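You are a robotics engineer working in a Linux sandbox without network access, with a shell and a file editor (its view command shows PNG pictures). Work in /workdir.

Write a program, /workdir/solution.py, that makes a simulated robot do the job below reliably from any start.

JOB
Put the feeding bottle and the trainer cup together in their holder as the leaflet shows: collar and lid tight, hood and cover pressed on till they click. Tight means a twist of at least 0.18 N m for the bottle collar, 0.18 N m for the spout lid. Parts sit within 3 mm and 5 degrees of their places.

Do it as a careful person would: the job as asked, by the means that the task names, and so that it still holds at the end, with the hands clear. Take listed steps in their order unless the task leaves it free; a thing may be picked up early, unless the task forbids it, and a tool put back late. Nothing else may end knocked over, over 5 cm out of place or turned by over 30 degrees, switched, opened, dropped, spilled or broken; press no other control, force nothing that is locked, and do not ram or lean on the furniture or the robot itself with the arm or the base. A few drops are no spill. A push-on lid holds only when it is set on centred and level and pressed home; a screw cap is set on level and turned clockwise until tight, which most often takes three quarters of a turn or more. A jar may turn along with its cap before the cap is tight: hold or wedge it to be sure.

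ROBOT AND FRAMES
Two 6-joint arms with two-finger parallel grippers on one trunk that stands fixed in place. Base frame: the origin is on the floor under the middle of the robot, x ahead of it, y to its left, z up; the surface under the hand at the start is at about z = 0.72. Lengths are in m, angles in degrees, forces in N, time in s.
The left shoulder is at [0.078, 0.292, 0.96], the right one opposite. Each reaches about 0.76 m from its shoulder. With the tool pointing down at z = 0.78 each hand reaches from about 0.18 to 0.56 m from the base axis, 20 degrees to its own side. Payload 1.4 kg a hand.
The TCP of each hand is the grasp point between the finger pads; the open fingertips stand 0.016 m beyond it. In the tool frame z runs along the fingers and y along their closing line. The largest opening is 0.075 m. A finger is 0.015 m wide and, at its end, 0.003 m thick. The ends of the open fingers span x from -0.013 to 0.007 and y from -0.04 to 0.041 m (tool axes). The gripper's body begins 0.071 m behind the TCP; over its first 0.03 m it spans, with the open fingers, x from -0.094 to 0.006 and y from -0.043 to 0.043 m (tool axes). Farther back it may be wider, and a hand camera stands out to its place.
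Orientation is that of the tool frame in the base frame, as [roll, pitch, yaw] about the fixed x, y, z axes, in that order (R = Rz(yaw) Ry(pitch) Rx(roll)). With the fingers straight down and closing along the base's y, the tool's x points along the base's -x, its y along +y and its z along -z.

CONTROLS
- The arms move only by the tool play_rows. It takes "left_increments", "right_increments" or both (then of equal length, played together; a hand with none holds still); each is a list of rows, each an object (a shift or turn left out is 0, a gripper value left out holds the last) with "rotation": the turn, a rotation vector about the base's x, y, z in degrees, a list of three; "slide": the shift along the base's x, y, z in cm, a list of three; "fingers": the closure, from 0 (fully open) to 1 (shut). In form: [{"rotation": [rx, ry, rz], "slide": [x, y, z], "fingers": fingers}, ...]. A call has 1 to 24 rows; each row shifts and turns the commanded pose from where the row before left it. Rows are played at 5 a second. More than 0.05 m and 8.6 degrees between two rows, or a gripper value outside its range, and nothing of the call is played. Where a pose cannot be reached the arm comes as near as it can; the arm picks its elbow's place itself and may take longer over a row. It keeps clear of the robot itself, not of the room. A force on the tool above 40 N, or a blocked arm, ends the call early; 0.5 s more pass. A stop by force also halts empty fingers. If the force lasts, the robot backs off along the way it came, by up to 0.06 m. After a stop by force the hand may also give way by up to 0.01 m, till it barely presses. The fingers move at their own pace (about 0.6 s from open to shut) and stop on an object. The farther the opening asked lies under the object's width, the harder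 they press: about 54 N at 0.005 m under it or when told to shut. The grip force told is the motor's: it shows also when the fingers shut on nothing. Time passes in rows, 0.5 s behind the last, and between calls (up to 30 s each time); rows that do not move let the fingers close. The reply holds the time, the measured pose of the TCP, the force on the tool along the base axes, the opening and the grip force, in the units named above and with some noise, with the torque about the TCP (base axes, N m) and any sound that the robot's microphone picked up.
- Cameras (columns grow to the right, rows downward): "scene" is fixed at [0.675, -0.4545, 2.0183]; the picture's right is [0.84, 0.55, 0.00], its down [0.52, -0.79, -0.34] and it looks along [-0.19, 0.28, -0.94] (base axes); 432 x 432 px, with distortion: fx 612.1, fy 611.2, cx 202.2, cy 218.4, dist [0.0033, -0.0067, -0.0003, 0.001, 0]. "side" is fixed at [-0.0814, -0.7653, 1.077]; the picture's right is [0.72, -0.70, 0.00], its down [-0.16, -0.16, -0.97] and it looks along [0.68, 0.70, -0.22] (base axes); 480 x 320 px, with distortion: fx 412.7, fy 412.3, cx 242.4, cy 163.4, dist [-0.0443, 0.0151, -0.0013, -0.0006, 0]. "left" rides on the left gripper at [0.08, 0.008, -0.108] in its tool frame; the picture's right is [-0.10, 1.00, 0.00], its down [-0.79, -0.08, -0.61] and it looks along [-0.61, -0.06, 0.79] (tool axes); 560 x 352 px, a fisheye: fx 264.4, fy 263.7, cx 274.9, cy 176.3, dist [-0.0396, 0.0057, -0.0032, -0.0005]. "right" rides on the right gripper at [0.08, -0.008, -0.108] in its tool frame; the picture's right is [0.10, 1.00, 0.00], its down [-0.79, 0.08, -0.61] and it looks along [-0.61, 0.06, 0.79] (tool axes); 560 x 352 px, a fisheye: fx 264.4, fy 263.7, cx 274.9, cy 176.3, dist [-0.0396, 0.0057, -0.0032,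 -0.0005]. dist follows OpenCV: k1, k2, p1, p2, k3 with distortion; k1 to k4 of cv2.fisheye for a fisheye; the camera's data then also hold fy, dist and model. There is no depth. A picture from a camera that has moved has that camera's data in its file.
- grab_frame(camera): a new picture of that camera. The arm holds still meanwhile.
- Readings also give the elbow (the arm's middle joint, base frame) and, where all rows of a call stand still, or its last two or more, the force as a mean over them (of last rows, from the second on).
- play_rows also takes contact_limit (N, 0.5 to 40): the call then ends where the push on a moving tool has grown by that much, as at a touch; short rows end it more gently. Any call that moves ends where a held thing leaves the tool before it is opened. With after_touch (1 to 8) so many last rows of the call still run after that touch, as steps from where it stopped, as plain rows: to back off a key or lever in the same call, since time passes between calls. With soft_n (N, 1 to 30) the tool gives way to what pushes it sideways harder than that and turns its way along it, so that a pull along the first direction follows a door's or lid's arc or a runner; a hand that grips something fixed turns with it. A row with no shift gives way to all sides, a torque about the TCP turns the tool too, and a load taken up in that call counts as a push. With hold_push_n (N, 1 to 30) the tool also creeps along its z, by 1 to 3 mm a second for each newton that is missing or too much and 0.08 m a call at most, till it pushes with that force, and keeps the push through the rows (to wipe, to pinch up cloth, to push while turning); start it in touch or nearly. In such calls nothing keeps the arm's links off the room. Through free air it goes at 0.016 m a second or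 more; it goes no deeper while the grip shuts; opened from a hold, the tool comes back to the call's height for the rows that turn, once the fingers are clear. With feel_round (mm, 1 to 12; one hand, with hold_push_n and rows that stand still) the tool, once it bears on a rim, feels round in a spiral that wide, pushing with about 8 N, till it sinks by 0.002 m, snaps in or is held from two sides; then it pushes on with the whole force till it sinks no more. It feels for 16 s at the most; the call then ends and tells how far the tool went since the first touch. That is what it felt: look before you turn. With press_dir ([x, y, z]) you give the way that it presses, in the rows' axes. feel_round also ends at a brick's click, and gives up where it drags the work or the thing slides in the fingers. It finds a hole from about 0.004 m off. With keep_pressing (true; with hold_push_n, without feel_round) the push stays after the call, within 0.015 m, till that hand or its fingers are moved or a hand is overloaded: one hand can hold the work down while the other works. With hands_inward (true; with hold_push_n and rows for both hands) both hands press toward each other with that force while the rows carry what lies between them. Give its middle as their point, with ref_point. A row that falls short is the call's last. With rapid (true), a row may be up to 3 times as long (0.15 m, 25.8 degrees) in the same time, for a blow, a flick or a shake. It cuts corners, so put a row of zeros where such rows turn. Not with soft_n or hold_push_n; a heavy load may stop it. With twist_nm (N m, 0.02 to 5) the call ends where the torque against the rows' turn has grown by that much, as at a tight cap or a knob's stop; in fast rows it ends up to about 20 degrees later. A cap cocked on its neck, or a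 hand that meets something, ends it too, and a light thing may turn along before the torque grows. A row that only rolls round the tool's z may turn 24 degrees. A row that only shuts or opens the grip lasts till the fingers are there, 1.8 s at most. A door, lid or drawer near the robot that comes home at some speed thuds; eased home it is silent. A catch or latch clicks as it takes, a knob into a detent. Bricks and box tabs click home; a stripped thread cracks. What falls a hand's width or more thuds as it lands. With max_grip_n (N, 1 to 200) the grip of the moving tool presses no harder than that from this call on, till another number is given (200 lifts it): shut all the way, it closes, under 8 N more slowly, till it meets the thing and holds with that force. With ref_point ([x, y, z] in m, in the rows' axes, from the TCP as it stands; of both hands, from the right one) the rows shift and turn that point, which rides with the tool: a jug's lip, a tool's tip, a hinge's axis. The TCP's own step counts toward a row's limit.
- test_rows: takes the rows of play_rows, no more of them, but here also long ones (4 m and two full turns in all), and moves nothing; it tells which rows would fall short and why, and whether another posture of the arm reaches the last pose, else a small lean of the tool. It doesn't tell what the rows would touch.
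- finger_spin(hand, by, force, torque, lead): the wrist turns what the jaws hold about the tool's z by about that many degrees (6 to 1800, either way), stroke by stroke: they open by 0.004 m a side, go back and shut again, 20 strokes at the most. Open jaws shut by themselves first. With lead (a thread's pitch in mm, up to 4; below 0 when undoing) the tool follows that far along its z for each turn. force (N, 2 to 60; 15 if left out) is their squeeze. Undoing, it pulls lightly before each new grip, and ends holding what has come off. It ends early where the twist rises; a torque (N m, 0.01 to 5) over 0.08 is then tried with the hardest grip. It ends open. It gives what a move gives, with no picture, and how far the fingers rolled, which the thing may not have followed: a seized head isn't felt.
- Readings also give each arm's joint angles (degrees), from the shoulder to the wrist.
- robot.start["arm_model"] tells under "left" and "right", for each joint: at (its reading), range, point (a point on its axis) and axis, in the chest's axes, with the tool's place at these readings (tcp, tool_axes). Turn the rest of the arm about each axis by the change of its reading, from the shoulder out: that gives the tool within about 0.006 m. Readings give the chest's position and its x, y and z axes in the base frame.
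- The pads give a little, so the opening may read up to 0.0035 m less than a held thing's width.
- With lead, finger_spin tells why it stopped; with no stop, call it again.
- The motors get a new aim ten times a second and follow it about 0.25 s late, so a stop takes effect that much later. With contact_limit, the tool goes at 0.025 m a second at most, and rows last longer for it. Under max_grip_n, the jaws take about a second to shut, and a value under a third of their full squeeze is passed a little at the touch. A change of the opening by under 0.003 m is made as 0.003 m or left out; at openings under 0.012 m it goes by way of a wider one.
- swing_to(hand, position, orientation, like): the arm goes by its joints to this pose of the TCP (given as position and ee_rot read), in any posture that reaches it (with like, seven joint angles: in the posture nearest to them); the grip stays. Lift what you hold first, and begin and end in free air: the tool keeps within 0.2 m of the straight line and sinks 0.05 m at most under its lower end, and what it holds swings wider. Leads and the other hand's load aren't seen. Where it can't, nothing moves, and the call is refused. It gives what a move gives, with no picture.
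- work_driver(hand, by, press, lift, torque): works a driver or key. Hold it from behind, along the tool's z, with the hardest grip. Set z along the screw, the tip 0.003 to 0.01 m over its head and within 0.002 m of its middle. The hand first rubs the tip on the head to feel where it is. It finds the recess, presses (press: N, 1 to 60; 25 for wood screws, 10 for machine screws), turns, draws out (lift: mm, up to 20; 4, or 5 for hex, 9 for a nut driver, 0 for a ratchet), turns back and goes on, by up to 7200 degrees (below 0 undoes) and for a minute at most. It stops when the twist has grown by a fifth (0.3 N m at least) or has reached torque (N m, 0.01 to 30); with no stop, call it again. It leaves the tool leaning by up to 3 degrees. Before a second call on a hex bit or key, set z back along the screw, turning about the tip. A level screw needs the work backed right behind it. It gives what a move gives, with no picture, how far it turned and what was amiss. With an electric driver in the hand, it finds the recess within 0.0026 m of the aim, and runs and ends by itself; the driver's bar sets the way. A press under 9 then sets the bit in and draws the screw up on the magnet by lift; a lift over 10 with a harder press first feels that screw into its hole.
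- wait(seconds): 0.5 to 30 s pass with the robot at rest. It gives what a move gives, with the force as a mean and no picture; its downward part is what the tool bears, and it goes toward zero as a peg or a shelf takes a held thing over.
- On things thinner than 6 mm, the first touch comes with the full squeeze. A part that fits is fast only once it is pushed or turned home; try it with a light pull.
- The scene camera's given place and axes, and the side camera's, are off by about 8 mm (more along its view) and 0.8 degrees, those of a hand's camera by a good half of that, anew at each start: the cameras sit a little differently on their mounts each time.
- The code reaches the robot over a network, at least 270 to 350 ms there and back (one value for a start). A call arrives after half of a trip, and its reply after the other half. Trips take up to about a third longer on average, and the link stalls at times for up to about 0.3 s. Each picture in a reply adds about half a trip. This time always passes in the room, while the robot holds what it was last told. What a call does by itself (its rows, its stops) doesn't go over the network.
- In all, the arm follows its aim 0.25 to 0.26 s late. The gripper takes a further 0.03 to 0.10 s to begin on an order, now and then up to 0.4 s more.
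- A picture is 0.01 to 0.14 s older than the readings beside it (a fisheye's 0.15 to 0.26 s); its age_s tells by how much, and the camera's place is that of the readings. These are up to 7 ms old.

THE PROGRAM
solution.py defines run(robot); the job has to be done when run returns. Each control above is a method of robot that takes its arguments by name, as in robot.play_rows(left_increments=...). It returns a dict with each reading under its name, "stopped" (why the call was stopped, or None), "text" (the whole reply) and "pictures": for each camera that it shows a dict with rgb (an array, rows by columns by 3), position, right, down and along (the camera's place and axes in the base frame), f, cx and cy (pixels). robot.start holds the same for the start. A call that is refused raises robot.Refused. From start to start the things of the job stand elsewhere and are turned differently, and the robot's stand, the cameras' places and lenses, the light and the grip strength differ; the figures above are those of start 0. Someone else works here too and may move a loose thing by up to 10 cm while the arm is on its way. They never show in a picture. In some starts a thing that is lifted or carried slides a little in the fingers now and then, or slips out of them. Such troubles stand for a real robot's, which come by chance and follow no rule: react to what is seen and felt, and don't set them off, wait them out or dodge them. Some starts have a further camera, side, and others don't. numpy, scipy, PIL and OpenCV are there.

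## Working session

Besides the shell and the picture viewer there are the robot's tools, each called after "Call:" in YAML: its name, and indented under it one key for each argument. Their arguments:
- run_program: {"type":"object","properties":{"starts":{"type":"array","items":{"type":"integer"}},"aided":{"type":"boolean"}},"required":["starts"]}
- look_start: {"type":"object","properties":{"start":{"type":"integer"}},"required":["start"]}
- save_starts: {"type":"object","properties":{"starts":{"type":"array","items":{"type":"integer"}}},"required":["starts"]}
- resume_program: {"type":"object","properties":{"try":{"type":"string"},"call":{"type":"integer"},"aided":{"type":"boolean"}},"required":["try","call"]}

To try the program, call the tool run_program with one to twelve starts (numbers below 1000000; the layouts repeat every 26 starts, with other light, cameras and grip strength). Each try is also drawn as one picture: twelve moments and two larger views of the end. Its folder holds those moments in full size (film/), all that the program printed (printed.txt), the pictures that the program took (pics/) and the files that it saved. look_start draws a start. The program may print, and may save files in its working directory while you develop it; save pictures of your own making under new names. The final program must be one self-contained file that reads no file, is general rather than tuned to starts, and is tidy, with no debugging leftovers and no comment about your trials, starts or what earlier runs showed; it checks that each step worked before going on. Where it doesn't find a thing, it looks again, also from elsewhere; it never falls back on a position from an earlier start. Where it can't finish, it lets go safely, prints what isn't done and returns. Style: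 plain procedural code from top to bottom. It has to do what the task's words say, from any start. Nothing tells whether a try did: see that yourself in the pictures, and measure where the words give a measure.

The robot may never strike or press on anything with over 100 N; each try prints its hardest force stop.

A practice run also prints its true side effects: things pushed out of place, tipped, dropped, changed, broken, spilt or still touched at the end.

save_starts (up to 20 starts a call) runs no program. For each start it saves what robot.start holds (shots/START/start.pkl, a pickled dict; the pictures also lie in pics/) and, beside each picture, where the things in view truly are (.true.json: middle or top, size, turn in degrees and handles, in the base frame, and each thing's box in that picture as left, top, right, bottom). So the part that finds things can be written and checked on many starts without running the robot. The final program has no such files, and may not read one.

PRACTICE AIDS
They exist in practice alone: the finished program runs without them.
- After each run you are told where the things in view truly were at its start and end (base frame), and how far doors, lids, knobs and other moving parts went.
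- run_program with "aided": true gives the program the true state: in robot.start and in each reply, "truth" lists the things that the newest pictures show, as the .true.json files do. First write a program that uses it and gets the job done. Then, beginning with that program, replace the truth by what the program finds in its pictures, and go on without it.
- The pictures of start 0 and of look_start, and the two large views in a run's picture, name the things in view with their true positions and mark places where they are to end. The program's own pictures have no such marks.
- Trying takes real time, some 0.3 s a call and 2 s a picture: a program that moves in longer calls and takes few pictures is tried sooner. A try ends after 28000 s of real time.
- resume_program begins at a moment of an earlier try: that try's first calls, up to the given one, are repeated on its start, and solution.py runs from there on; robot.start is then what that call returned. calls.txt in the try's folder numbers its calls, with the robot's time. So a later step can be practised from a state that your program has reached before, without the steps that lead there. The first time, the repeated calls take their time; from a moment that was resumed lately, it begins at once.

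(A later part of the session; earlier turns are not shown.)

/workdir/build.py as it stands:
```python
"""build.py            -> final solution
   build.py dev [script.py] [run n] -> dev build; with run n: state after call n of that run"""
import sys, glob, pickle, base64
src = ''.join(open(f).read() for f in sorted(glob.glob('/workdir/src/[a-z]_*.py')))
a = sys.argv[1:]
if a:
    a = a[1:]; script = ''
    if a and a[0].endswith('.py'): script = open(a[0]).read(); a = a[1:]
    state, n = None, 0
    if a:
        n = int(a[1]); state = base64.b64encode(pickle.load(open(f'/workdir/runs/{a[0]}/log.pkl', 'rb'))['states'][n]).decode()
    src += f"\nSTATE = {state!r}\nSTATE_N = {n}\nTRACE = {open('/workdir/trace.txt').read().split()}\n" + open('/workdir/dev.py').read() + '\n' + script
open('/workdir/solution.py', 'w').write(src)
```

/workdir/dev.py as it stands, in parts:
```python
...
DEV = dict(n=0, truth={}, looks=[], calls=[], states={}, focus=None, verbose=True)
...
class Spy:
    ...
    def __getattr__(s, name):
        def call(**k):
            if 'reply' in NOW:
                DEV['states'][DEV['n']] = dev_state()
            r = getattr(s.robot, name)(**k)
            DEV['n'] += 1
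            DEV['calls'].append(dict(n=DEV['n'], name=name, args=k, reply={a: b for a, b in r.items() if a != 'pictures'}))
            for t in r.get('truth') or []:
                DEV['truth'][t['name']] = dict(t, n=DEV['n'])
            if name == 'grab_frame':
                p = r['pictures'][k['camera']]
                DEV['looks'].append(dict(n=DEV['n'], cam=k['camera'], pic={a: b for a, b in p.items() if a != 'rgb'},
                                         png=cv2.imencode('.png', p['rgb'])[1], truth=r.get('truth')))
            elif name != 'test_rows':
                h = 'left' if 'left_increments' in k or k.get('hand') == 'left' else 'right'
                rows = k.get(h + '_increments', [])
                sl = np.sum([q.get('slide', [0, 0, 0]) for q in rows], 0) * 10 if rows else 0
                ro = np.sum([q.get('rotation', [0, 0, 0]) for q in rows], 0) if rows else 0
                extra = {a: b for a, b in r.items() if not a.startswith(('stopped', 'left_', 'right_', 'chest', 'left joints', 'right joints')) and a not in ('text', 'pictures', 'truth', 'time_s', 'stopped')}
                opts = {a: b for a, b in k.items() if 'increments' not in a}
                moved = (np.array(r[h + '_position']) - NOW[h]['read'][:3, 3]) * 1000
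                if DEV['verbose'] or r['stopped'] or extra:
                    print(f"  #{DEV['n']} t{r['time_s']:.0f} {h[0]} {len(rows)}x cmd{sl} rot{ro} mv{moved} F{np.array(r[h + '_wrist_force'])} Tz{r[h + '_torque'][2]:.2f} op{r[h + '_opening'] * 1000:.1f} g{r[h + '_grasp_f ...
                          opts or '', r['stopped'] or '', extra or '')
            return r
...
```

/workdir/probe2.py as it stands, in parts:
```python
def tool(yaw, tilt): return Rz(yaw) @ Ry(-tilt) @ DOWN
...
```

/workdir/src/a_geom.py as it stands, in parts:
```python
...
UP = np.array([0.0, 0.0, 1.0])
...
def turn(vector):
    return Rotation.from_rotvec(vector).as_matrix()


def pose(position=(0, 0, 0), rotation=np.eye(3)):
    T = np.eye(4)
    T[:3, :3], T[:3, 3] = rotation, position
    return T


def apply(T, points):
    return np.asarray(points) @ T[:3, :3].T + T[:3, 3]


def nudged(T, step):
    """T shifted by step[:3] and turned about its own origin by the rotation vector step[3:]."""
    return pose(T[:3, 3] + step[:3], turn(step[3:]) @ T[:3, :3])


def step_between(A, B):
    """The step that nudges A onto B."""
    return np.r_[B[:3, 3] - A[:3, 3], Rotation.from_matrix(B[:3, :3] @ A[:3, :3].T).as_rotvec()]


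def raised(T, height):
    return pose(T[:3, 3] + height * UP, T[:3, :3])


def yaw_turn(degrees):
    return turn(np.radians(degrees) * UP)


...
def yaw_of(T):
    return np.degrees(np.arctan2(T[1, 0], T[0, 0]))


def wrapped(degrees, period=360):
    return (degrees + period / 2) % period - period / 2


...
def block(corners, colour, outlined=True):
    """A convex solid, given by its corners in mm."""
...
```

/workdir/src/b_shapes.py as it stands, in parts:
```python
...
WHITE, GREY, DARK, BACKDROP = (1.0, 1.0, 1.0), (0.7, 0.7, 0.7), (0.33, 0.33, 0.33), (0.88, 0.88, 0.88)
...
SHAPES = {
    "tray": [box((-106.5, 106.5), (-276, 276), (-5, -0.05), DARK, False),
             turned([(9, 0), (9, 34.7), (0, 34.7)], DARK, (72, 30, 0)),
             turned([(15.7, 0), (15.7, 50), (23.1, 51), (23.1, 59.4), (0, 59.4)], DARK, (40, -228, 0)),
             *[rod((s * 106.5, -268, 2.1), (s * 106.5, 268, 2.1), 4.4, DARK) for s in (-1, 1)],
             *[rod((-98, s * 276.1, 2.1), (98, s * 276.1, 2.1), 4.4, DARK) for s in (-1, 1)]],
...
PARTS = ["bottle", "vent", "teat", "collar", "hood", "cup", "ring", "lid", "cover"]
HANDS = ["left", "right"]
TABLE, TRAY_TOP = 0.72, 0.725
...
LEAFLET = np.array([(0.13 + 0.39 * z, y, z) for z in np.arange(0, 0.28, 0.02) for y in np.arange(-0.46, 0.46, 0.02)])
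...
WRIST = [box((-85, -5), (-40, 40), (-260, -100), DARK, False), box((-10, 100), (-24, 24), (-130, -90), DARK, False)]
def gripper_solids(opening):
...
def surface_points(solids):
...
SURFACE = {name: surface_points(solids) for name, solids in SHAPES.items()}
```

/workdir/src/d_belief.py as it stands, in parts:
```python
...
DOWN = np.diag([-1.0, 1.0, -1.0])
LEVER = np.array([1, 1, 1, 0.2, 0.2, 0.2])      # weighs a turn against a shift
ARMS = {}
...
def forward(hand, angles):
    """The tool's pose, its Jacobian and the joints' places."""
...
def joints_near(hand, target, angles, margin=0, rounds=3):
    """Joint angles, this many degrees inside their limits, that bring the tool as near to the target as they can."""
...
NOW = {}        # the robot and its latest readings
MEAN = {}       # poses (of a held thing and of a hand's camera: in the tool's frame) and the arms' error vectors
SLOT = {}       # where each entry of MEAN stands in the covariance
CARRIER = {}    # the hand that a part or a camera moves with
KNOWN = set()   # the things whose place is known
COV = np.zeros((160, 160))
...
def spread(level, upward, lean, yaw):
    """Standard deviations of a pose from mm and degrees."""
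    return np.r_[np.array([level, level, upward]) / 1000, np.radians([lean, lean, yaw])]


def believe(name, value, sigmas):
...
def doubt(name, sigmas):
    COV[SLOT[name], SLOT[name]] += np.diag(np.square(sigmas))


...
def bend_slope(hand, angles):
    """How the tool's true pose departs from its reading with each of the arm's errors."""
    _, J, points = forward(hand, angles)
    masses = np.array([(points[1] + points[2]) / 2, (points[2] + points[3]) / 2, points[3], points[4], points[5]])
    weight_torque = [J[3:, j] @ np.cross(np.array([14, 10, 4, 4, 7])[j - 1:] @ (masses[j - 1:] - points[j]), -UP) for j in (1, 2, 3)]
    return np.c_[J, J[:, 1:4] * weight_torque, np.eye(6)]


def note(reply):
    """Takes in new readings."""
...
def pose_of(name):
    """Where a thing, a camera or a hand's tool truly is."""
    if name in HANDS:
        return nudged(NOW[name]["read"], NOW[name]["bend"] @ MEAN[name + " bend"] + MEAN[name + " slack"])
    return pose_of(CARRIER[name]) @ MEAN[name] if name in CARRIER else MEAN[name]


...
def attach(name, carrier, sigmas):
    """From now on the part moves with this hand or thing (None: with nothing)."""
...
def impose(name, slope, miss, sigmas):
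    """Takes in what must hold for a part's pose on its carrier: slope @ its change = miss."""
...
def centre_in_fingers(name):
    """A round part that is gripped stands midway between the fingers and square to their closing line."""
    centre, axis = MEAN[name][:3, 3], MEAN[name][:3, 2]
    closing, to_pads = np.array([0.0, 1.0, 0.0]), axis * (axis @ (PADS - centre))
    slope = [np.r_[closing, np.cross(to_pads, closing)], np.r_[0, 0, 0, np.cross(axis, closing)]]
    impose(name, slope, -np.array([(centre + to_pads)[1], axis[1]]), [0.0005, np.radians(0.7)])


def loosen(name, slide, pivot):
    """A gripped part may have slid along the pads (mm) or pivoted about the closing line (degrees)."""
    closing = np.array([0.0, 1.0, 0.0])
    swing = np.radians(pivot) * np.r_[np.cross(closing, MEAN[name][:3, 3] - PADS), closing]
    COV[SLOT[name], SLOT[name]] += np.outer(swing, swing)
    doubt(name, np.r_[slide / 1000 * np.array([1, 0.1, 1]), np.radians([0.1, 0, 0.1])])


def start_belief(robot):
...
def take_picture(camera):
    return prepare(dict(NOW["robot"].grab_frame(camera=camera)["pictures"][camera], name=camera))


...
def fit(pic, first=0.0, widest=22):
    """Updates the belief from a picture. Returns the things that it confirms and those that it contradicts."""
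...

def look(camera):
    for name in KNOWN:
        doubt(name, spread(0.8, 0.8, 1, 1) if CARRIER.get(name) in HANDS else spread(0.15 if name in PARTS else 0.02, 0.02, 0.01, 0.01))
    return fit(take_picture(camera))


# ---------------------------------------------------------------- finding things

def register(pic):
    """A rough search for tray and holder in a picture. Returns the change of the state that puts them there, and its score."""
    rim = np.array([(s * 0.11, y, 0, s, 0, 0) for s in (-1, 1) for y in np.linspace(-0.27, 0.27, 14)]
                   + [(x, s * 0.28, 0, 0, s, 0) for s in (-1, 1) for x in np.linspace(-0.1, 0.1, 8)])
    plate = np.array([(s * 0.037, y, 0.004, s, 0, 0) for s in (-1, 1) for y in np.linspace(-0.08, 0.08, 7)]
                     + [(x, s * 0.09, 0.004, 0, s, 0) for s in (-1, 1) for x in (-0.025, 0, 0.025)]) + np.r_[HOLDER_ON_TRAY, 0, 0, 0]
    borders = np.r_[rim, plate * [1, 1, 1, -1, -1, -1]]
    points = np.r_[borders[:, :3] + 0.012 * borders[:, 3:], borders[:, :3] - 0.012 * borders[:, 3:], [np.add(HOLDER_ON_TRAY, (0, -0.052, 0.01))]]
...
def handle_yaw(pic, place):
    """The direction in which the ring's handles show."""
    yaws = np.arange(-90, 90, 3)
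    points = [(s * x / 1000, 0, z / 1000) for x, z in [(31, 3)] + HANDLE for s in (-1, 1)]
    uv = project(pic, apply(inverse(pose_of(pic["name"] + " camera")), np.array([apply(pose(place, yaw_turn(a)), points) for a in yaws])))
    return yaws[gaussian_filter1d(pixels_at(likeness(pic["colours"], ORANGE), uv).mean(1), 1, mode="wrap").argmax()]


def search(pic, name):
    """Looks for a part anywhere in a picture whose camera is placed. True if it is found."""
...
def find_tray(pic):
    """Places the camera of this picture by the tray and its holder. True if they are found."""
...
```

View /workdir/tmp/a.png

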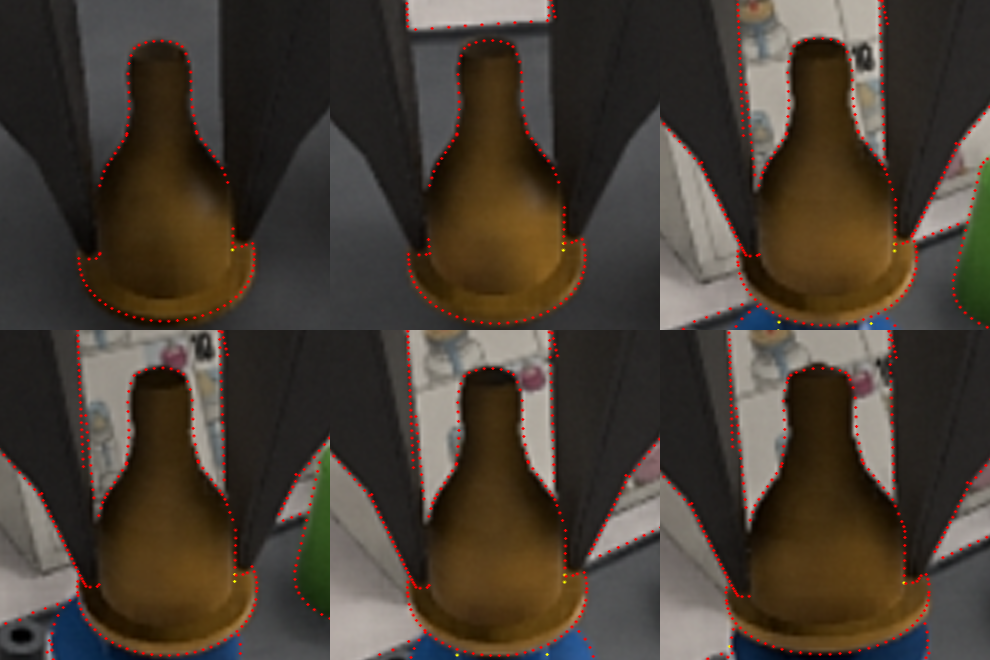

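```bash
cd /workdir; cat > src/e_motion.py <<'EOF'


# ---------------------------------------------------------------- moving the hands

FULL_OPENING = 0.075
FINGERTIP = np.array([0.002, 0.0, 0.016])
DEAD_BAND = np.radians([0.24, 0.85, 0.52, 0.48, 0.45, 0.45])      # how far a joint's command leads before the joint moves
STIFFNESS = np.array([80.0, 80.0, 80.0, 10.0, 10.0, 10.0])       # N m for each radian
SIDE = dict(left=1, right=-1)
OTHER = dict(left="right", right="left")


class Trouble(Exception):
    """A step did not work."""


def play(hand, commands, opening=None, **options):
    """Plays rows that lead through the commanded poses."""
    state, rows = NOW[hand], []
    for before, after in zip([state["command"]] + commands, commands):
        step = step_between(before, after)
        count = int(max(np.linalg.norm(step[:3]) / 0.045, np.linalg.norm(step[3:]) / np.radians(8))) + 1
        rows += [dict(slide=(100 * step[:3] / count).tolist(), rotation=np.degrees(step[3:] / count).tolist()) for _ in range(count)]
    if opening is not None:
        rows[0]["fingers"] = float(np.clip(1 - opening / FULL_OPENING, 0, 1))
    for first in range(0, len(rows), 24):
        reply = note(NOW["robot"].play_rows(**{hand + "_increments": rows[first:first + 24]}, **options))
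        if reply["stopped"] or "reach" in reply["text"]:
            state["command"] = state["read"]
            raise Trouble(f"the {hand} hand was stopped: {reply['stopped'] or 'out of reach'}")
    state["command"] = commands[-1]
    return reply


def reading_for(hand, T, angles):
    """What the tool reads when it is truly at T, in about this posture."""
    return nudged(T, -bend_slope(hand, angles) @ MEAN[hand + " bend"] - MEAN[hand + " slack"])


def joints_for(hand, T, angles):
    return joints_near(hand, reading_for(hand, T, joints_near(hand, reading_for(hand, T, angles), angles)), angles)


def lead_of(hand):
    """How far each joint's command is ahead of the joint."""
    return joints_near(hand, NOW[hand]["command"], NOW[hand]["angles"], rounds=6) - NOW[hand]["angles"]


def strain_for(hand, angles, push):
    """How far the soft joints' commands must lie beyond the joints for this downward push (N)."""
    return -push * forward(hand, angles)[1][2] / STIFFNESS


def follow(hand, path, push=0.0, **options):
    """Leads the tool through true poses. Each joint's command runs ahead by what its friction and the push take."""
    angles, lead, commands = NOW[hand]["angles"], np.clip(lead_of(hand), -DEAD_BAND, DEAD_BAND), []
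    for T, force in zip(path, np.broadcast_to(push, len(path))):
        goal = joints_for(hand, T, angles)
        angles, lead = goal, np.clip(lead + 4 * (goal - angles), -DEAD_BAND, DEAD_BAND)
        commands.append(forward(hand, angles + lead + strain_for(hand, angles, force))[0])
    return play(hand, commands, **options)


def ease_off(hand):
    """Takes all push off the tool, which stays where it is."""
    step = step_between(NOW[hand]["command"], NOW[hand]["read"])
    play(hand, [nudged(NOW[hand]["command"], share * step) for share in (0.25, 0.5, 0.75, 1)])


def distance(A, B):
    return np.linalg.norm(LEVER * step_between(A, B))


def glide(hand, target, pace=0.025, **options):
    """One straight move to a true pose of the tool."""
    here = pose_of(hand)
    step = step_between(here, target)
    count = int(max(np.linalg.norm(step[:3]) / pace, np.linalg.norm(step[3:]) / np.radians(5))) + 1
    return follow(hand, [nudged(here, share * step) for share in np.arange(1, count + 1) / count], **options)


def sweep(hand, target, **options):
    """A move through free air. The joints' lead at its end shows where their commands truly are."""
    before = NOW[hand]["angles"]
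    glide(hand, target, **options)
    lead, moved = lead_of(hand), NOW[hand]["angles"] - before
    expected = np.where(abs(moved) > 0.03, np.sign(moved) * DEAD_BAND, np.clip(lead, -DEAD_BAND, DEAD_BAND))
    excess = lead - np.clip(lead, expected - 0.5 * DEAD_BAND, expected + 0.5 * DEAD_BAND)
    NOW[hand]["command"] = forward(hand, NOW[hand]["angles"] + lead - np.clip(0.6 * excess, -DEAD_BAND, DEAD_BAND))[0]


def settle(hand, target, tolerance=0.001, tries=4, pace=0.006):
    """Moves and corrects till the tool is at the target, more exactly sideways than in height."""
    for _ in range(tries):
        miss = step_between(pose_of(hand), target)
        if np.linalg.norm(miss[:3] * (1, 1, 0.5)) < tolerance and np.linalg.norm(miss[3:]) < 20 * tolerance:
            return
        glide(hand, target, pace)


def set_fingers(hand, opening, force=200):
    return play(hand, [NOW[hand]["command"]] * 3, opening, max_grip_n=force)


def tool_pose(tip, yaw, tilt):
    """The tool with its fingertips at a point, tilted away from the robot's side and turned about the vertical."""
    R = yaw_turn(yaw) @ turn(np.radians([0, -tilt, 0])) @ DOWN
    return pose(tip - R @ FINGERTIP, R)


def tool_yaw(T):
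    return np.degrees(np.arctan2(-T[0, 1], T[1, 1]))


def swung(T, centre, degrees):
    """T turned about the vertical through the centre."""
    return pose(centre, yaw_turn(degrees)) @ pose(-centre) @ T


def bearing_from(hand, point):
    return np.degrees(np.arctan2(*(point - ARMS[hand]["points"][0])[1::-1]))


def reachable(hand, T, push=0.0):
    """Whether the arm can take its tool to this true pose, and push down there."""
    angles = np.radians([10, 35, 85, 35, 90, 0])
    reading = reading_for(hand, T, joints_near(hand, T, angles, 7, 6))
    angles = joints_near(hand, reading, angles, 7, 12)
    low, high = ARMS[hand]["range"].T + np.radians([[3], [-3]])
    strained = angles + strain_for(hand, angles, push)
    return distance(forward(hand, angles)[0], reading) < 5e-4 and (low < strained).all() and (strained < high).all() and strained[2] > 0.3


def carried_by(carrier):
    return [name for name in PARTS if name in KNOWN and CARRIER.get(name) == carrier]


def with_load(name):
    """The thing and all that moves with it."""
    return [name] + [part for load in carried_by(name) for part in with_load(load)]


def obstacles(hand, ignored=()):
    """Points on all that the hand must keep clear of: things, the tray's posts, the leaflet and the other hand."""
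    names = KNOWN - set(ignored) - set(with_load(hand)) - {"tray"}
    points = [apply(pose_of(name), SURFACE[name]) for name in sorted(names)]
    points.append(apply(pose_of(OTHER[hand]), surface_points(gripper_solids(NOW[OTHER[hand]]["opening"]) + WRIST)))
    if "tray" in KNOWN:
        points.append(apply(pose_of("tray"), np.r_[surface_points(SHAPES["tray"][1:3]), LEAFLET]))
    return np.vstack(points)


def hand_solids(hand, opening=None):
    """The convex solids of a hand and of what it holds."""
    solids = gripper_solids(NOW[hand]["opening"] if opening is None else opening) + WRIST
    return solids + [block(1000 * apply(MEAN[name], SURFACE[name]), DARK) for name in carried_by(hand)]


def clearance(solids, T, points, floor=TRAY_TOP):
    """About the least distance between the solids, placed at T, and the points or the floor."""
    local = apply(inverse(T), points[np.linalg.norm(points - T[:3, 3], axis=1) < 0.3])
    gaps = [apply(T, solid["corners"])[:, 2].min() - floor for solid in solids]
    for solid in solids:
        near = local[((local > solid["corners"].min(0) - 0.04) & (local < solid["corners"].max(0) + 0.04)).all(1)]
        gaps.append((near @ solid["planes"][:, :3].T + solid["planes"][:, 3]).max(1).min(initial=0.04))
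    return min(gaps)


def travel(hand, target, opening=None):
    """Up, across at the lowest height that clears everything, and down to the target."""
    here, solids, points = pose_of(hand), hand_solids(hand), obstacles(hand)
    for height in np.arange(min(here[2, 3], target[2, 3]), 1.02, 0.012):
        first, last = raised(here, max(0, height - here[2, 3])), raised(target, max(0, height - target[2, 3]))
        step = step_between(first, last)
        shares = np.linspace(0, 1, int(np.linalg.norm(step * [1, 1, 1, 0.15, 0.15, 0.15]) / 0.015) + 2)
        if all(clearance(solids, nudged(first, share * step), points) > 0.018 for share in shares):
            break
    for waypoint, nearness in ((first, 0.004), (last, 0.008), (target, 0.004)):
        for _ in range(3):
            miss = step_between(pose_of(hand), waypoint)
            if np.linalg.norm(miss[:3]) < nearness and np.linalg.norm(miss[3:]) < 0.05:
                break
            sweep(hand, waypoint, opening=opening if waypoint is not first else None)


def park(hand):
    travel(hand, tool_pose(np.array([0.29, 0.42 * SIDE[hand], 0.96]), 0, 10), FULL_OPENING)
EOF
cat > src/f_job.py <<'EOF'


# ---------------------------------------------------------------- the job

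# For each part: what it goes on and where it comes to rest there, how far above that it is clear of what it goes on,
# the height of the fingertips on it, its width there, the grip force, and how far it sinks when screwed or pressed.
STEPS = dict(
    bottle=dict(base="holder", seat=(0, 0.052, 0.005), entry=0.018, tips=0.082, width=0.052, force=25),
    vent=dict(base="bottle", seat=(0, 0, 0.0495), entry=0.079, tips=0.0835, width=0.017, force=20),
    teat=dict(base="vent", seat=(0, 0, 0.0806), entry=0.009, tips=0.0055, width=0.027, force=4),
    collar=dict(base="bottle", seat=(0, 0, 0.1215), entry=0.050, tips=0.005, width=0.049, force=25, screw=0.0055),
    hood=dict(base="collar", seat=(0, 0, 0.0184), entry=0.037, tips=0.007, width=0.0476, force=15, snap=0.002),
    cup=dict(base="holder", seat=(0, -0.052, 0.005), entry=0.018, tips=0.048, width=0.056, force=25),
    ring=dict(base="cup", seat=(0, 0, 0.069), entry=0.066, tips=-0.004, width=0.0566, force=20),
    lid=dict(base="cup", seat=(0, 0, 0.078), entry=0.012, tips=0.008, width=0.056, force=25, screw=0.004),
    cover=dict(base="lid", seat=(0, 0, 0.0222), entry=0.027, tips=0.007, width=0.0546, force=15, snap=0.002),
)
SEARCH_ORDER = ["cup", "ring", "lid", "cover", "vent", "hood", "teat", "bottle", "collar"]
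TIGHT_PUSH = 28


def view_from(hand, x, y, yaw=0):
    """Takes the hand to a place over the tray from which its camera sees much of it."""
    tip = apply(pose_of("tray"), (x, y, 0.2))
    travel(hand, tool_pose(tip, yaw_of(pose_of("tray")) + yaw, 15), FULL_OPENING)


def survey():
    """Finds tray, holder and parts, and with them how far each hand is from its readings."""
    for hand in HANDS:
        park(hand)
    if not find_tray(take_picture("scene")):
        raise Trouble("the tray is not to be seen")
    for hand in HANDS:
        for x, y, yaw in ((-0.09, 0.11, 0), (-0.06, 0.17, -25)):
            view_from(hand, x, y * SIDE[hand], yaw * SIDE[hand])
            pic = take_picture(hand)
            if find_tray(pic):
                fit(pic)
                for name in SEARCH_ORDER:
                    if name not in KNOWN and search(pic, name) and pose_of(name)[1, 3] * SIDE[hand] < pose_of("tray")[1, 3] * SIDE[hand] - 0.06:
                        KNOWN.discard(name)
                fit(pic)
        park(hand)


def seat_of(name, yaw=0.0):
    """The pose in which the part comes to rest."""
    return pose(apply(pose_of(STEPS[name]["base"]), STEPS[name]["seat"]), yaw_turn(yaw))


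def grasp_at(name, T, yaw, tilt):
    return tool_pose(apply(T, (0, 0, STEPS[name]["tips"])), yaw, tilt)


def opening_for(name):
    return min(FULL_OPENING, STEPS[name]["width"] + 0.02)


def grasp_costs(name, hand, T, tilt, yaws, lift, points, push=0):
    """For each of the yaws that can be reached, also after the lift, how awkward or cramped it is."""
    costs, solids = {}, hand_solids(hand, opening_for(name))
    for yaw in yaws:
        grasp = grasp_at(name, T, yaw, tilt)
        if reachable(hand, grasp, push) and reachable(hand, raised(grasp, lift)):
            room = clearance(solids, grasp, points, -1)
            if room > 0.002 and clearance(solids[6:], grasp, points) > 0.008:
                costs[yaw] = abs(wrapped(yaw - bearing_from(hand, T[:3, 3]))) / 40 + 150 * max(0, 0.02 - room)
    return costs


def jar_of(name):
    return name if STEPS[name]["base"] == "holder" else jar_of(STEPS[name]["base"])


def plan_grasp(name):
    """Chooses hand, tilt, the tool's yaw at the part and how far it turns on the way to the seat."""
    part, seat, step, options = pose_of(name), seat_of(name), STEPS[name], []
    top = seat[2, 3] + step["entry"] + 0.03
    push = TIGHT_PUSH + 4 if "screw" in step or "snap" in step else 0
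    for hand in HANDS:
        here, there = obstacles(hand, [name]), obstacles(hand, with_load(jar_of(name)) + [name])
        yaws = np.round(bearing_from(hand, part[:3, 3]) / 15) * 15 + np.arange(-75, 76, 15)
        for tilt in (22, 30, 38, 46):
            picks = grasp_costs(name, hand, part, tilt, yaws, max(0.05, top - part[2, 3]), here)
            if name == "ring":
                picks = {yaw: cost + 1 - abs(wrapped(yaw + 90 - yaw_of(part), 180)) / 90
                         for yaw, cost in picks.items() if abs(wrapped(yaw + 90 - yaw_of(part), 180)) > 44}
            ends = np.round(bearing_from(hand, seat[:3, 3]) / 15) * 15 + np.arange(-75, 76, 15)
            places = grasp_costs(name, hand, seat, tilt, ends, top - seat[2, 3], there, push)
            narrow = 0.4 * max(0, 8 - len(places)) if "screw" in step else 0
            options += [(picks[yaw] + places[end] + (tilt - 22) / 10 + narrow, hand, tilt, yaw, end - yaw) for yaw in picks for end in places]
    if not options:
        raise Trouble(f"no hand can take the {name} to its place")
    return min(options)[1:]


def height_of(name):
    return SURFACE[name][:, 2].max()


def grip(name, hand, force):
    """Shuts the fingers on the part, which moves with the hand from now on."""
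    set_fingers(hand, 0, force)
    attach(name, hand, np.r_[0.0006, 0.003, 0.0004, np.radians([2, 1, 1])])
    centre_in_fingers(name)


def pick(name, hand, tilt, yaw):
    step = STEPS[name]
    above = height_of(name) - step["tips"] + 0.02
    travel(hand, raised(grasp_at(name, pose_of(name), yaw, tilt), above), opening_for(name))
    set_fingers(hand, opening_for(name))
    for height in (0.008, 0):
        if name not in look(hand)[0]:
            raise Trouble(f"the {name} is not where it was")
        if height:
            settle(hand, raised(grasp_at(name, pose_of(name), yaw, tilt), above), 0.0025)
        settle(hand, raised(grasp_at(name, pose_of(name), yaw, tilt), height), 0.001 + height / 5)
    look(hand)
    grip(name, hand, step["force"])
    look(hand)
    glide(hand, raised(pose_of(hand), 0.045 if name == "vent" else 0.02), 0.008)
    look(hand)


def holding_pose(name, part):
    return part @ inverse(MEAN[name])


def set_down(name, hand, yaw):
    step = STEPS[name]
    travel(hand, holding_pose(name, raised(seat_of(name, yaw), step["entry"] + 0.014)))
    loosen(name, 1.5, 3)
    for height in [step["entry"] + 0.009, step["entry"] + 0.004] + [0.024, 0.012] * (step["entry"] > 0.03) + [0.006]:
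        look(hand)
        settle(hand, holding_pose(name, raised(seat_of(name, yaw), height)), 0.0009, 3, 0.004)
    look(hand)
    if name != "ring":
        glide(hand, holding_pose(name, raised(seat_of(name, yaw), -0.002)), 0.002)
    look(hand)


def rest_on_base(name, sigmas):
    """The part is let go: it moves with its base from now on and is expected on its seat."""
    step = STEPS[name]
    attach(name, step["base"], spread(2, 6, 4, 1))
    seat = np.subtract(step["seat"], step.get("screw", 0) * UP)
    impose(name, np.eye(6)[:5], np.r_[seat - MEAN[name][:3, 3], np.cross(MEAN[name][:3, 2], UP)[:2]], sigmas[:5])


def release(name, hand):
    ease_off(hand)
    set_fingers(hand, opening_for(name))
    rest_on_base(name, spread(2, 0.5, 0.3, 0) if STEPS[name]["base"] == "holder" else spread(1, 2.5, 1.5, 0))
    doubt(jar_of(name), spread(0.7, 0, 0, 0))
    look(hand)
    glide(hand, raised(pose_of(hand), height_of(name) - STEPS[name]["tips"] + 0.012), 0.01)
    look(hand)


def turning_range(name, hand, tilt):
    """The yaws between which the hand can turn the cap and push on it, round its present one."""
    cap, points = pose_of(name), obstacles(hand, with_load(jar_of(name)))
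    bearing, ends = bearing_from(hand, cap[:3, 3]), []
    for way in (-5, 5):
        yaw = tool_yaw(pose_of(hand))
        while abs(yaw + way - bearing) < 70:
            grasp = grasp_at(name, cap, yaw + way, tilt)
            if not reachable(hand, grasp, TIGHT_PUSH + 4) or clearance(gripper_solids(opening_for(name)) + WRIST, grasp, points) < 0.012:
                break
            yaw += way
        ends.append(yaw)
    return ends


def open_on_cap(name, hand):
    """Lets go of a cap that is on its neck, and looks where it and its jar are now."""
    ease_off(hand)
    set_fingers(hand, opening_for(name))
    doubt("holder", spread(0.5, 0, 0, 0.5))
    doubt(jar_of(name), spread(1.5, 0, 0, 0))
    attach(name, STEPS[name]["base"], spread(3, 2, 3, 0))
    impose(name, np.eye(6)[[0, 1, 3, 4]], np.r_[-MEAN[name][:2, 3], np.cross(MEAN[name][:3, 2], UP)[:2]], spread(0.6, 0, 0.7, 0)[[0, 1, 3, 4]])
    if name == "lid":
        doubt("ring", spread(0.3, 0.3, 0.3, 40))
    return look(hand)


def regrip(name, hand, tilt, yaw):
    """Swings the open fingers round the cap to this yaw and grips it again."""
    cap, start = pose_of(name), tool_yaw(pose_of(hand))
    follow(hand, [grasp_at(name, cap, between, tilt) for between in np.linspace(start, yaw, int(abs(yaw - start) / 6) + 2)[1:]])
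    look(hand)
    settle(hand, grasp_at(name, pose_of(name), yaw, tilt), 0.001)
    grip(name, hand, 200)


def screw_tight(name, hand, tilt):
    """Turns the cap stroke by stroke. At each stroke's end a firm push wedges the jar in its socket and the twist is read."""
    low, high = turning_range(name, hand, tilt)
    print('range', low, high)
    for stroke in range(9):
        T, centre, room = pose_of(hand), pose_of(name)[:3, 3], tool_yaw(pose_of(hand)) - low
        free = room - 36 if stroke else room
        follow(hand, [swung(T, centre, -a) for a in np.linspace(0, free, int(abs(free) / 6) + 2)], 4)
        twists = []
        if stroke:
            follow(hand, [swung(T, centre, -free)] * 4, np.linspace(10, TIGHT_PUSH, 4))
            for first in (0, 12, 24):
                reply = follow(hand, [swung(T, centre, -free - first - a) for a in (3, 6, 9, 12)], TIGHT_PUSH)
                twists.append(reply[hand + "_torque"][2])
        print('twists', np.round(twists, 2))
        open_on_cap(name, hand)
        if stroke and min(twists[1:]) > 0.28:
            return
        regrip(name, hand, tilt, high)
    raise Trouble(f"the {name} does not get tight")


def align_handles(hand, tilt):
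    """Turns the closed cup in its socket till the handles lie along the holder."""
    low, high = turning_range("lid", hand, tilt)
    for _ in range(4):
        off = wrapped(yaw_of(pose_of("ring")) - yaw_of(pose_of("holder")) - 90, 180)
        if abs(off) < 2.5:
            return
        by = -np.clip(off, low - high, high - low)
        regrip("lid", hand, tilt, (low + high - by) / 2)
        T, centre = pose_of(hand), pose_of("lid")[:3, 3]
        follow(hand, [swung(T, centre, a) for a in np.linspace(0, by, int(abs(by) / 5) + 2)])
        open_on_cap("lid", hand)


def press_home(name, hand):
    T, pushes = pose_of(hand), [0, 6, 12, 18, 24, 30, 35]
    for before, push in zip(pushes, pushes[1:]):
        reply = follow(hand, [T] * 3, np.linspace(before, push, 4)[1:])
        if "click" in reply["text"]:
            print(reply["text"][-300:])
            return True
    return False


def do_step(name):
    hand, tilt, yaw, change = plan_grasp(name)
    print(name, hand, tilt, yaw, change)
    park(OTHER[hand])
    final_yaw = yaw_of(pose_of(name)) + change
    pick(name, hand, tilt, yaw)
    set_down(name, hand, final_yaw)
    if "screw" in STEPS[name]:
        screw_tight(name, hand, tilt)
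        if name == "lid":
            align_handles(hand, tilt)
        glide(hand, raised(pose_of(hand), 0.04), 0.01)
        look(hand)
    else:
        if "snap" in STEPS[name]:
            press_home(name, hand)
        release(name, hand)


def run(robot):
    start_belief(robot)
    survey()
    for name in PARTS:
        do_step(name)
    for hand in HANDS:
        park(hand)
EOF
python3 - <<'EOF'
p='src/d_belief.py'; s=open(p).read()
old=s[s.index('def look(camera):'):s.index('# ---------------------------------------------------------------- finding things')]
new='''def look(camera):
    pic = take_picture(camera)
    for name in sorted(KNOWN):
        if CARRIER.get(name) in HANDS:
            loosen(name, 0.4, 0.8)
        else:
            doubt(name, spread(0.15 if name in PARTS else 0.02, 0.02, 0.01, 0.01))
    if "ring" in KNOWN and COV[SLOT["ring"], SLOT["ring"]][5, 5] > 0.1:
        ring, sigmas = pose_of("ring"), np.sqrt(np.diag(COV)[SLOT["ring"]])
        change = wrapped(handle_yaw(pic, ring[:3, 3]) - yaw_of(ring), 180)
        believe("ring", MEAN["ring"] @ pose(rotation=yaw_turn(change)), np.r_[sigmas[:5], np.radians(4)])
    return fit(pic)


'''
s=s.replace(old,new); open(p,'w').write(s)
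p='dev.py'; s=open(p).read()
s=s.replace("not a.startswith(('stopped', 'left_', 'right_', 'chest', 'left joints', 'right joints'))","not a.startswith(('stopped', 'left_', 'right_', 'chest', 'left joints', 'right joints'))")
open(p,'w').write(s)
EOF
echo "survey do_step pick set_down release screw_tight press_home align_handles" > trace.txt
cat > s1.py <<'EOF'
def script():
    DEV['verbose'] = False
    survey()
    DEV['verbose'] = True
    for n in PARTS: do_step(n)
    DEV['verbose'] = False
    for hand in HANDS: park(hand)
    print('.\n'*1500)
EOF
sed -i "s/    print('.\\\\n'\*1500)/    print(' '*3000)/" s1.py; cat s1.py; python3 build.py dev s1.py
```

```text
def script():
    DEV['verbose'] = False
    survey()
    DEV['verbose'] = True
    for n in PARTS: do_step(n)
    DEV['verbose'] = False
    for hand in HANDS: park(hand)
    print(' '*3000)
```

Call:
run_program:
  starts: [0]
  aided: true

```text
start 0: the program ran to its end; ended at 496 s after 313 calls; force stops 0; side effects: none; picture: runs/017_start0/film.png
truly, at the start (base frame, m): feeding bottle middle [0.534, 0.118, 0.789], turned -90.0 degrees; vent tube middle [0.554, 0.0, 0.77], turned -90.0 degrees; bottle teat middle [0.432, 0.115, 0.746], turned -90.0 degrees; trainer cup middle [0.538, -0.165, 0.77], turned -90.0 degrees; handle ring middle [0.522, -0.258, 0.759], turned 0.0 degrees; bottle collar middle [0.432, 0.198, 0.737], turned -90.0 degrees; bottle hood middle [0.534, 0.202, 0.747], turned -90.0 degrees; spout lid middle [0.432, -0.178, 0.749], turned -90.0 degrees; spout cover middle [0.414, -0.265, 0.742], turned -90.0 degrees; twin holder middle [0.452, -0.03, 0.736], turned -90.0 degrees; drying tray middle [0.482, -0.03, 0.752], turned -90.0 degrees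; screwdriver middle [0.618, 0.401, 0.733], turned 42.0 degrees; leaflet middle [0.72, -0.25, 0.853], turned -89.0 degrees
truly, at the end (base frame, m): feeding bottle middle [0.454, 0.02, 0.794], turned -10.0 degrees; vent tube middle [0.454, 0.02, 0.825], turned 22.0 degrees; bottle teat middle [0.454, 0.02, 0.882], turned -26.0 degrees; trainer cup middle [0.532, -0.087, 0.77], turned -74.0 degrees; handle ring middle [0.522, -0.258, 0.759], turned 0.0 degrees; bottle collar middle [0.454, 0.02, 0.859], turned 96.0 degrees; bottle hood middle [0.454, 0.02, 0.888], turned -105.0 degrees; spout lid middle [0.432, -0.178, 0.749], turned -90.0 degrees; spout cover middle [0.414, -0.265, 0.742], turned -90.0 degrees; drying tray middle [0.482, -0.03, 0.752], turned -90.0 degrees; twin holder middle [0.453, -0.032, 0.736], turned -91.0 degrees; leaflet middle [0.72, -0.25, 0.853], turned -89.0 degrees; screwdriver middle [0.58, -0.519, 0.731], turned 84.0 degrees; right orange cabinet door middle [0.865, -0.315, 0.928], turned to 0.0 degrees (shut 0.0, open 150.0); left orange cabinet door middle [0.891, -0.084, 0.928], turned to 0.0 degrees (shut 0.0, open 150.0); microfibre cloth middle [0.765, 0.12, 0.726], its own corners [[0.659, 0.159, 0.723], [0.681, 0.022, 0.732], [0.786, 0.189, 0.728], [0.846, 0.219, 0.724]], 62% lying open
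truly, parts that move: right teal door handle screw turns from 0 (shut) to 720 (open) degrees: 0 at the start, 0 to 0 on the way, 0 at the end; left teal door pivot pin slides from 0 (shut) to 8 (open) mm: -0 at the start, -0 to -0 on the way, -0 at the end; left pink door pivot pin slides from 0 (shut) to 8 (open) mm: -0 at the start, -0 to -0 on the way, -0 at the end; left orange cabinet door turns from 0 (shut) to 150 (open) degrees: 0 at the start, 0 to 0 on the way, 0 at the end; loose left panel upper front barb slides from 0 (shut) to 4 (open) mm: -0 at the start, -0 to -0 on the way, -0 at the end; loose right panel upper rear barb slides from 0 (shut) to 4 (open) mm: -0 at the start, -0 to -0 on the way, -0 at the end; left orange door handle screw turns from 0 (shut) to 720 (open) degrees: 0 at the start, 0 to 0 on the way, 0 at the end; left teal door handle screw turns from 0 (shut) to 720 (open) degrees: -0 at the start, -0 to -0 on the way, -0 at the end
 26.7] Tz-0.02 op45.9 g17   
== #300 release hood left
  #301 t475 l 4x cmd[ 61.5 -45.   83.5] rot[-11.4 -16.7   0. ] mv[ 4.  -4.7  9.4] F[-4.6  4.6  1. ] Tz-0.02 op45.6 g16   
  #302 t476 l 3x cmd[0. 0. 0.] rot[0. 0. 0.] mv[-1.9  2.6 -2.7] F[-2.2  1.3 -0.5] Tz-0.01 op67.8 g0 {'max_grip_n': 200}  
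 #303 fit left unconfirmed:[] bad:[]
       hood true[  1.   52.  140.5] yaw-105.0 tilt0 err[ 0.   0.4 -0.7] lean0.5 on collar
       collar true[  1.  52. 122.] yaw96.0 tilt0 err[ 1.3 -0.4  1. ] lean0.8 on bottle
  #304 t479 l 5x cmd[ 2.4 -1.7 62.2] rot[-0.8 -1.1  0. ] mv[-0.1  1.8 47.1] F[-4.4  2.6 -1.9] Tz0.02 op67.8 g0   
 #305 fit left unconfirmed:[] bad:[]
       hood true[  1.   52.  140.5] yaw-105.0 tilt0 err[-0.   0.7 -0.4] lean0.5 on collar
       collar true[  1.  52. 122.] yaw96.0 tilt0 err[ 1.3 -0.3  1.1] lean0.7 on bottle
== #305 do_step cup
cup right 22 15.0 75.0
  #306 t482 l 1x cmd[-1.4  1.  11.1] rot[1.1 1.5 0. ] mv[ 0.9 -1.4 26. ] F[ 1.7 -1.4  0.1] Tz0.01 op67.8 g0   
  #307 t487 l 18x cmd[-157.5  393.2   30.2] rot[ 0.6  7.4 29.7] mv[-160.9  391.6   22.7] F[-0.8 -1.5  0.2] Tz0.02 op74.7 g0   
  #308 t488 l 1x cmd[-0.7 -0.2  6.8] rot[ 0.4 -1.1 -0. ] mv[-0.6  0.3  1.1] F[-0.1 -0.4 -1.8] Tz0.07 op74.7 g0   
  #309 t489 l 1x cmd[2.5 1.3 0.4] rot[ 0.3 -0.7 -0. ] mv[1.8 0.8 1.9] F[ 1.2  0.4 -0.5] Tz0.07 op74.7 g0   
== #309 pick cup right 22 15.0
  #310 t493 r 15x cmd[ 242.2  250.4 -122. ] rot[  0.2 -10.6  14. ] mv[ 242.2  249.3 -119.7] F[-4.9 -1.8  0.7] Tz0.05 op75.0 g0   
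  #311 t494 r 1x cmd[ -3.2   1.2 -17. ] rot[0.5 0.5 0.5] mv[  1.1   1.6 -11.8] F[-0.1  1.2  0.9] Tz-0.03 op75.0 g0   
  #312 t495 r 3x cmd[0. 0. 0.] rot[0. 0. 0.] mv[-0.1  0.  -0.1] F[0.  0.7 0.8] Tz-0.02 op75.0 g0 {'max_grip_n': 200}  
 #313 fit right unconfirmed:['cup'] bad:['cup']
       cup true[ 79. -55.   0.] yaw-74.0 tilt0 err[  6.3 -78.2  -0.2] lean0.2 on None
Traceback (most recent call last):
  File "solution.py", line 1331, in run
    start_belief(spy); script()
                       ~~~~~~^^
  File "solution.py", line 1343, in script
    for n in PARTS: do_step(n)
                    ~~~~~~~^^^
  File "solution.py", line 1310, in inner
    return fn(*a, **k)
  File "solution.py", line 1201, in do_step
    pick(name, hand, tilt, yaw)
    ~~~~^^^^^^^^^^^^^^^^^^^^^^^
  File "solution.py", line 1310, in inner
    return fn(*a, **k)
  File "solution.py", line 1067, in pick
    raise Trouble(f"the {name} is not where it was")
<run_path>.Trouble: the cup is not where it was
```

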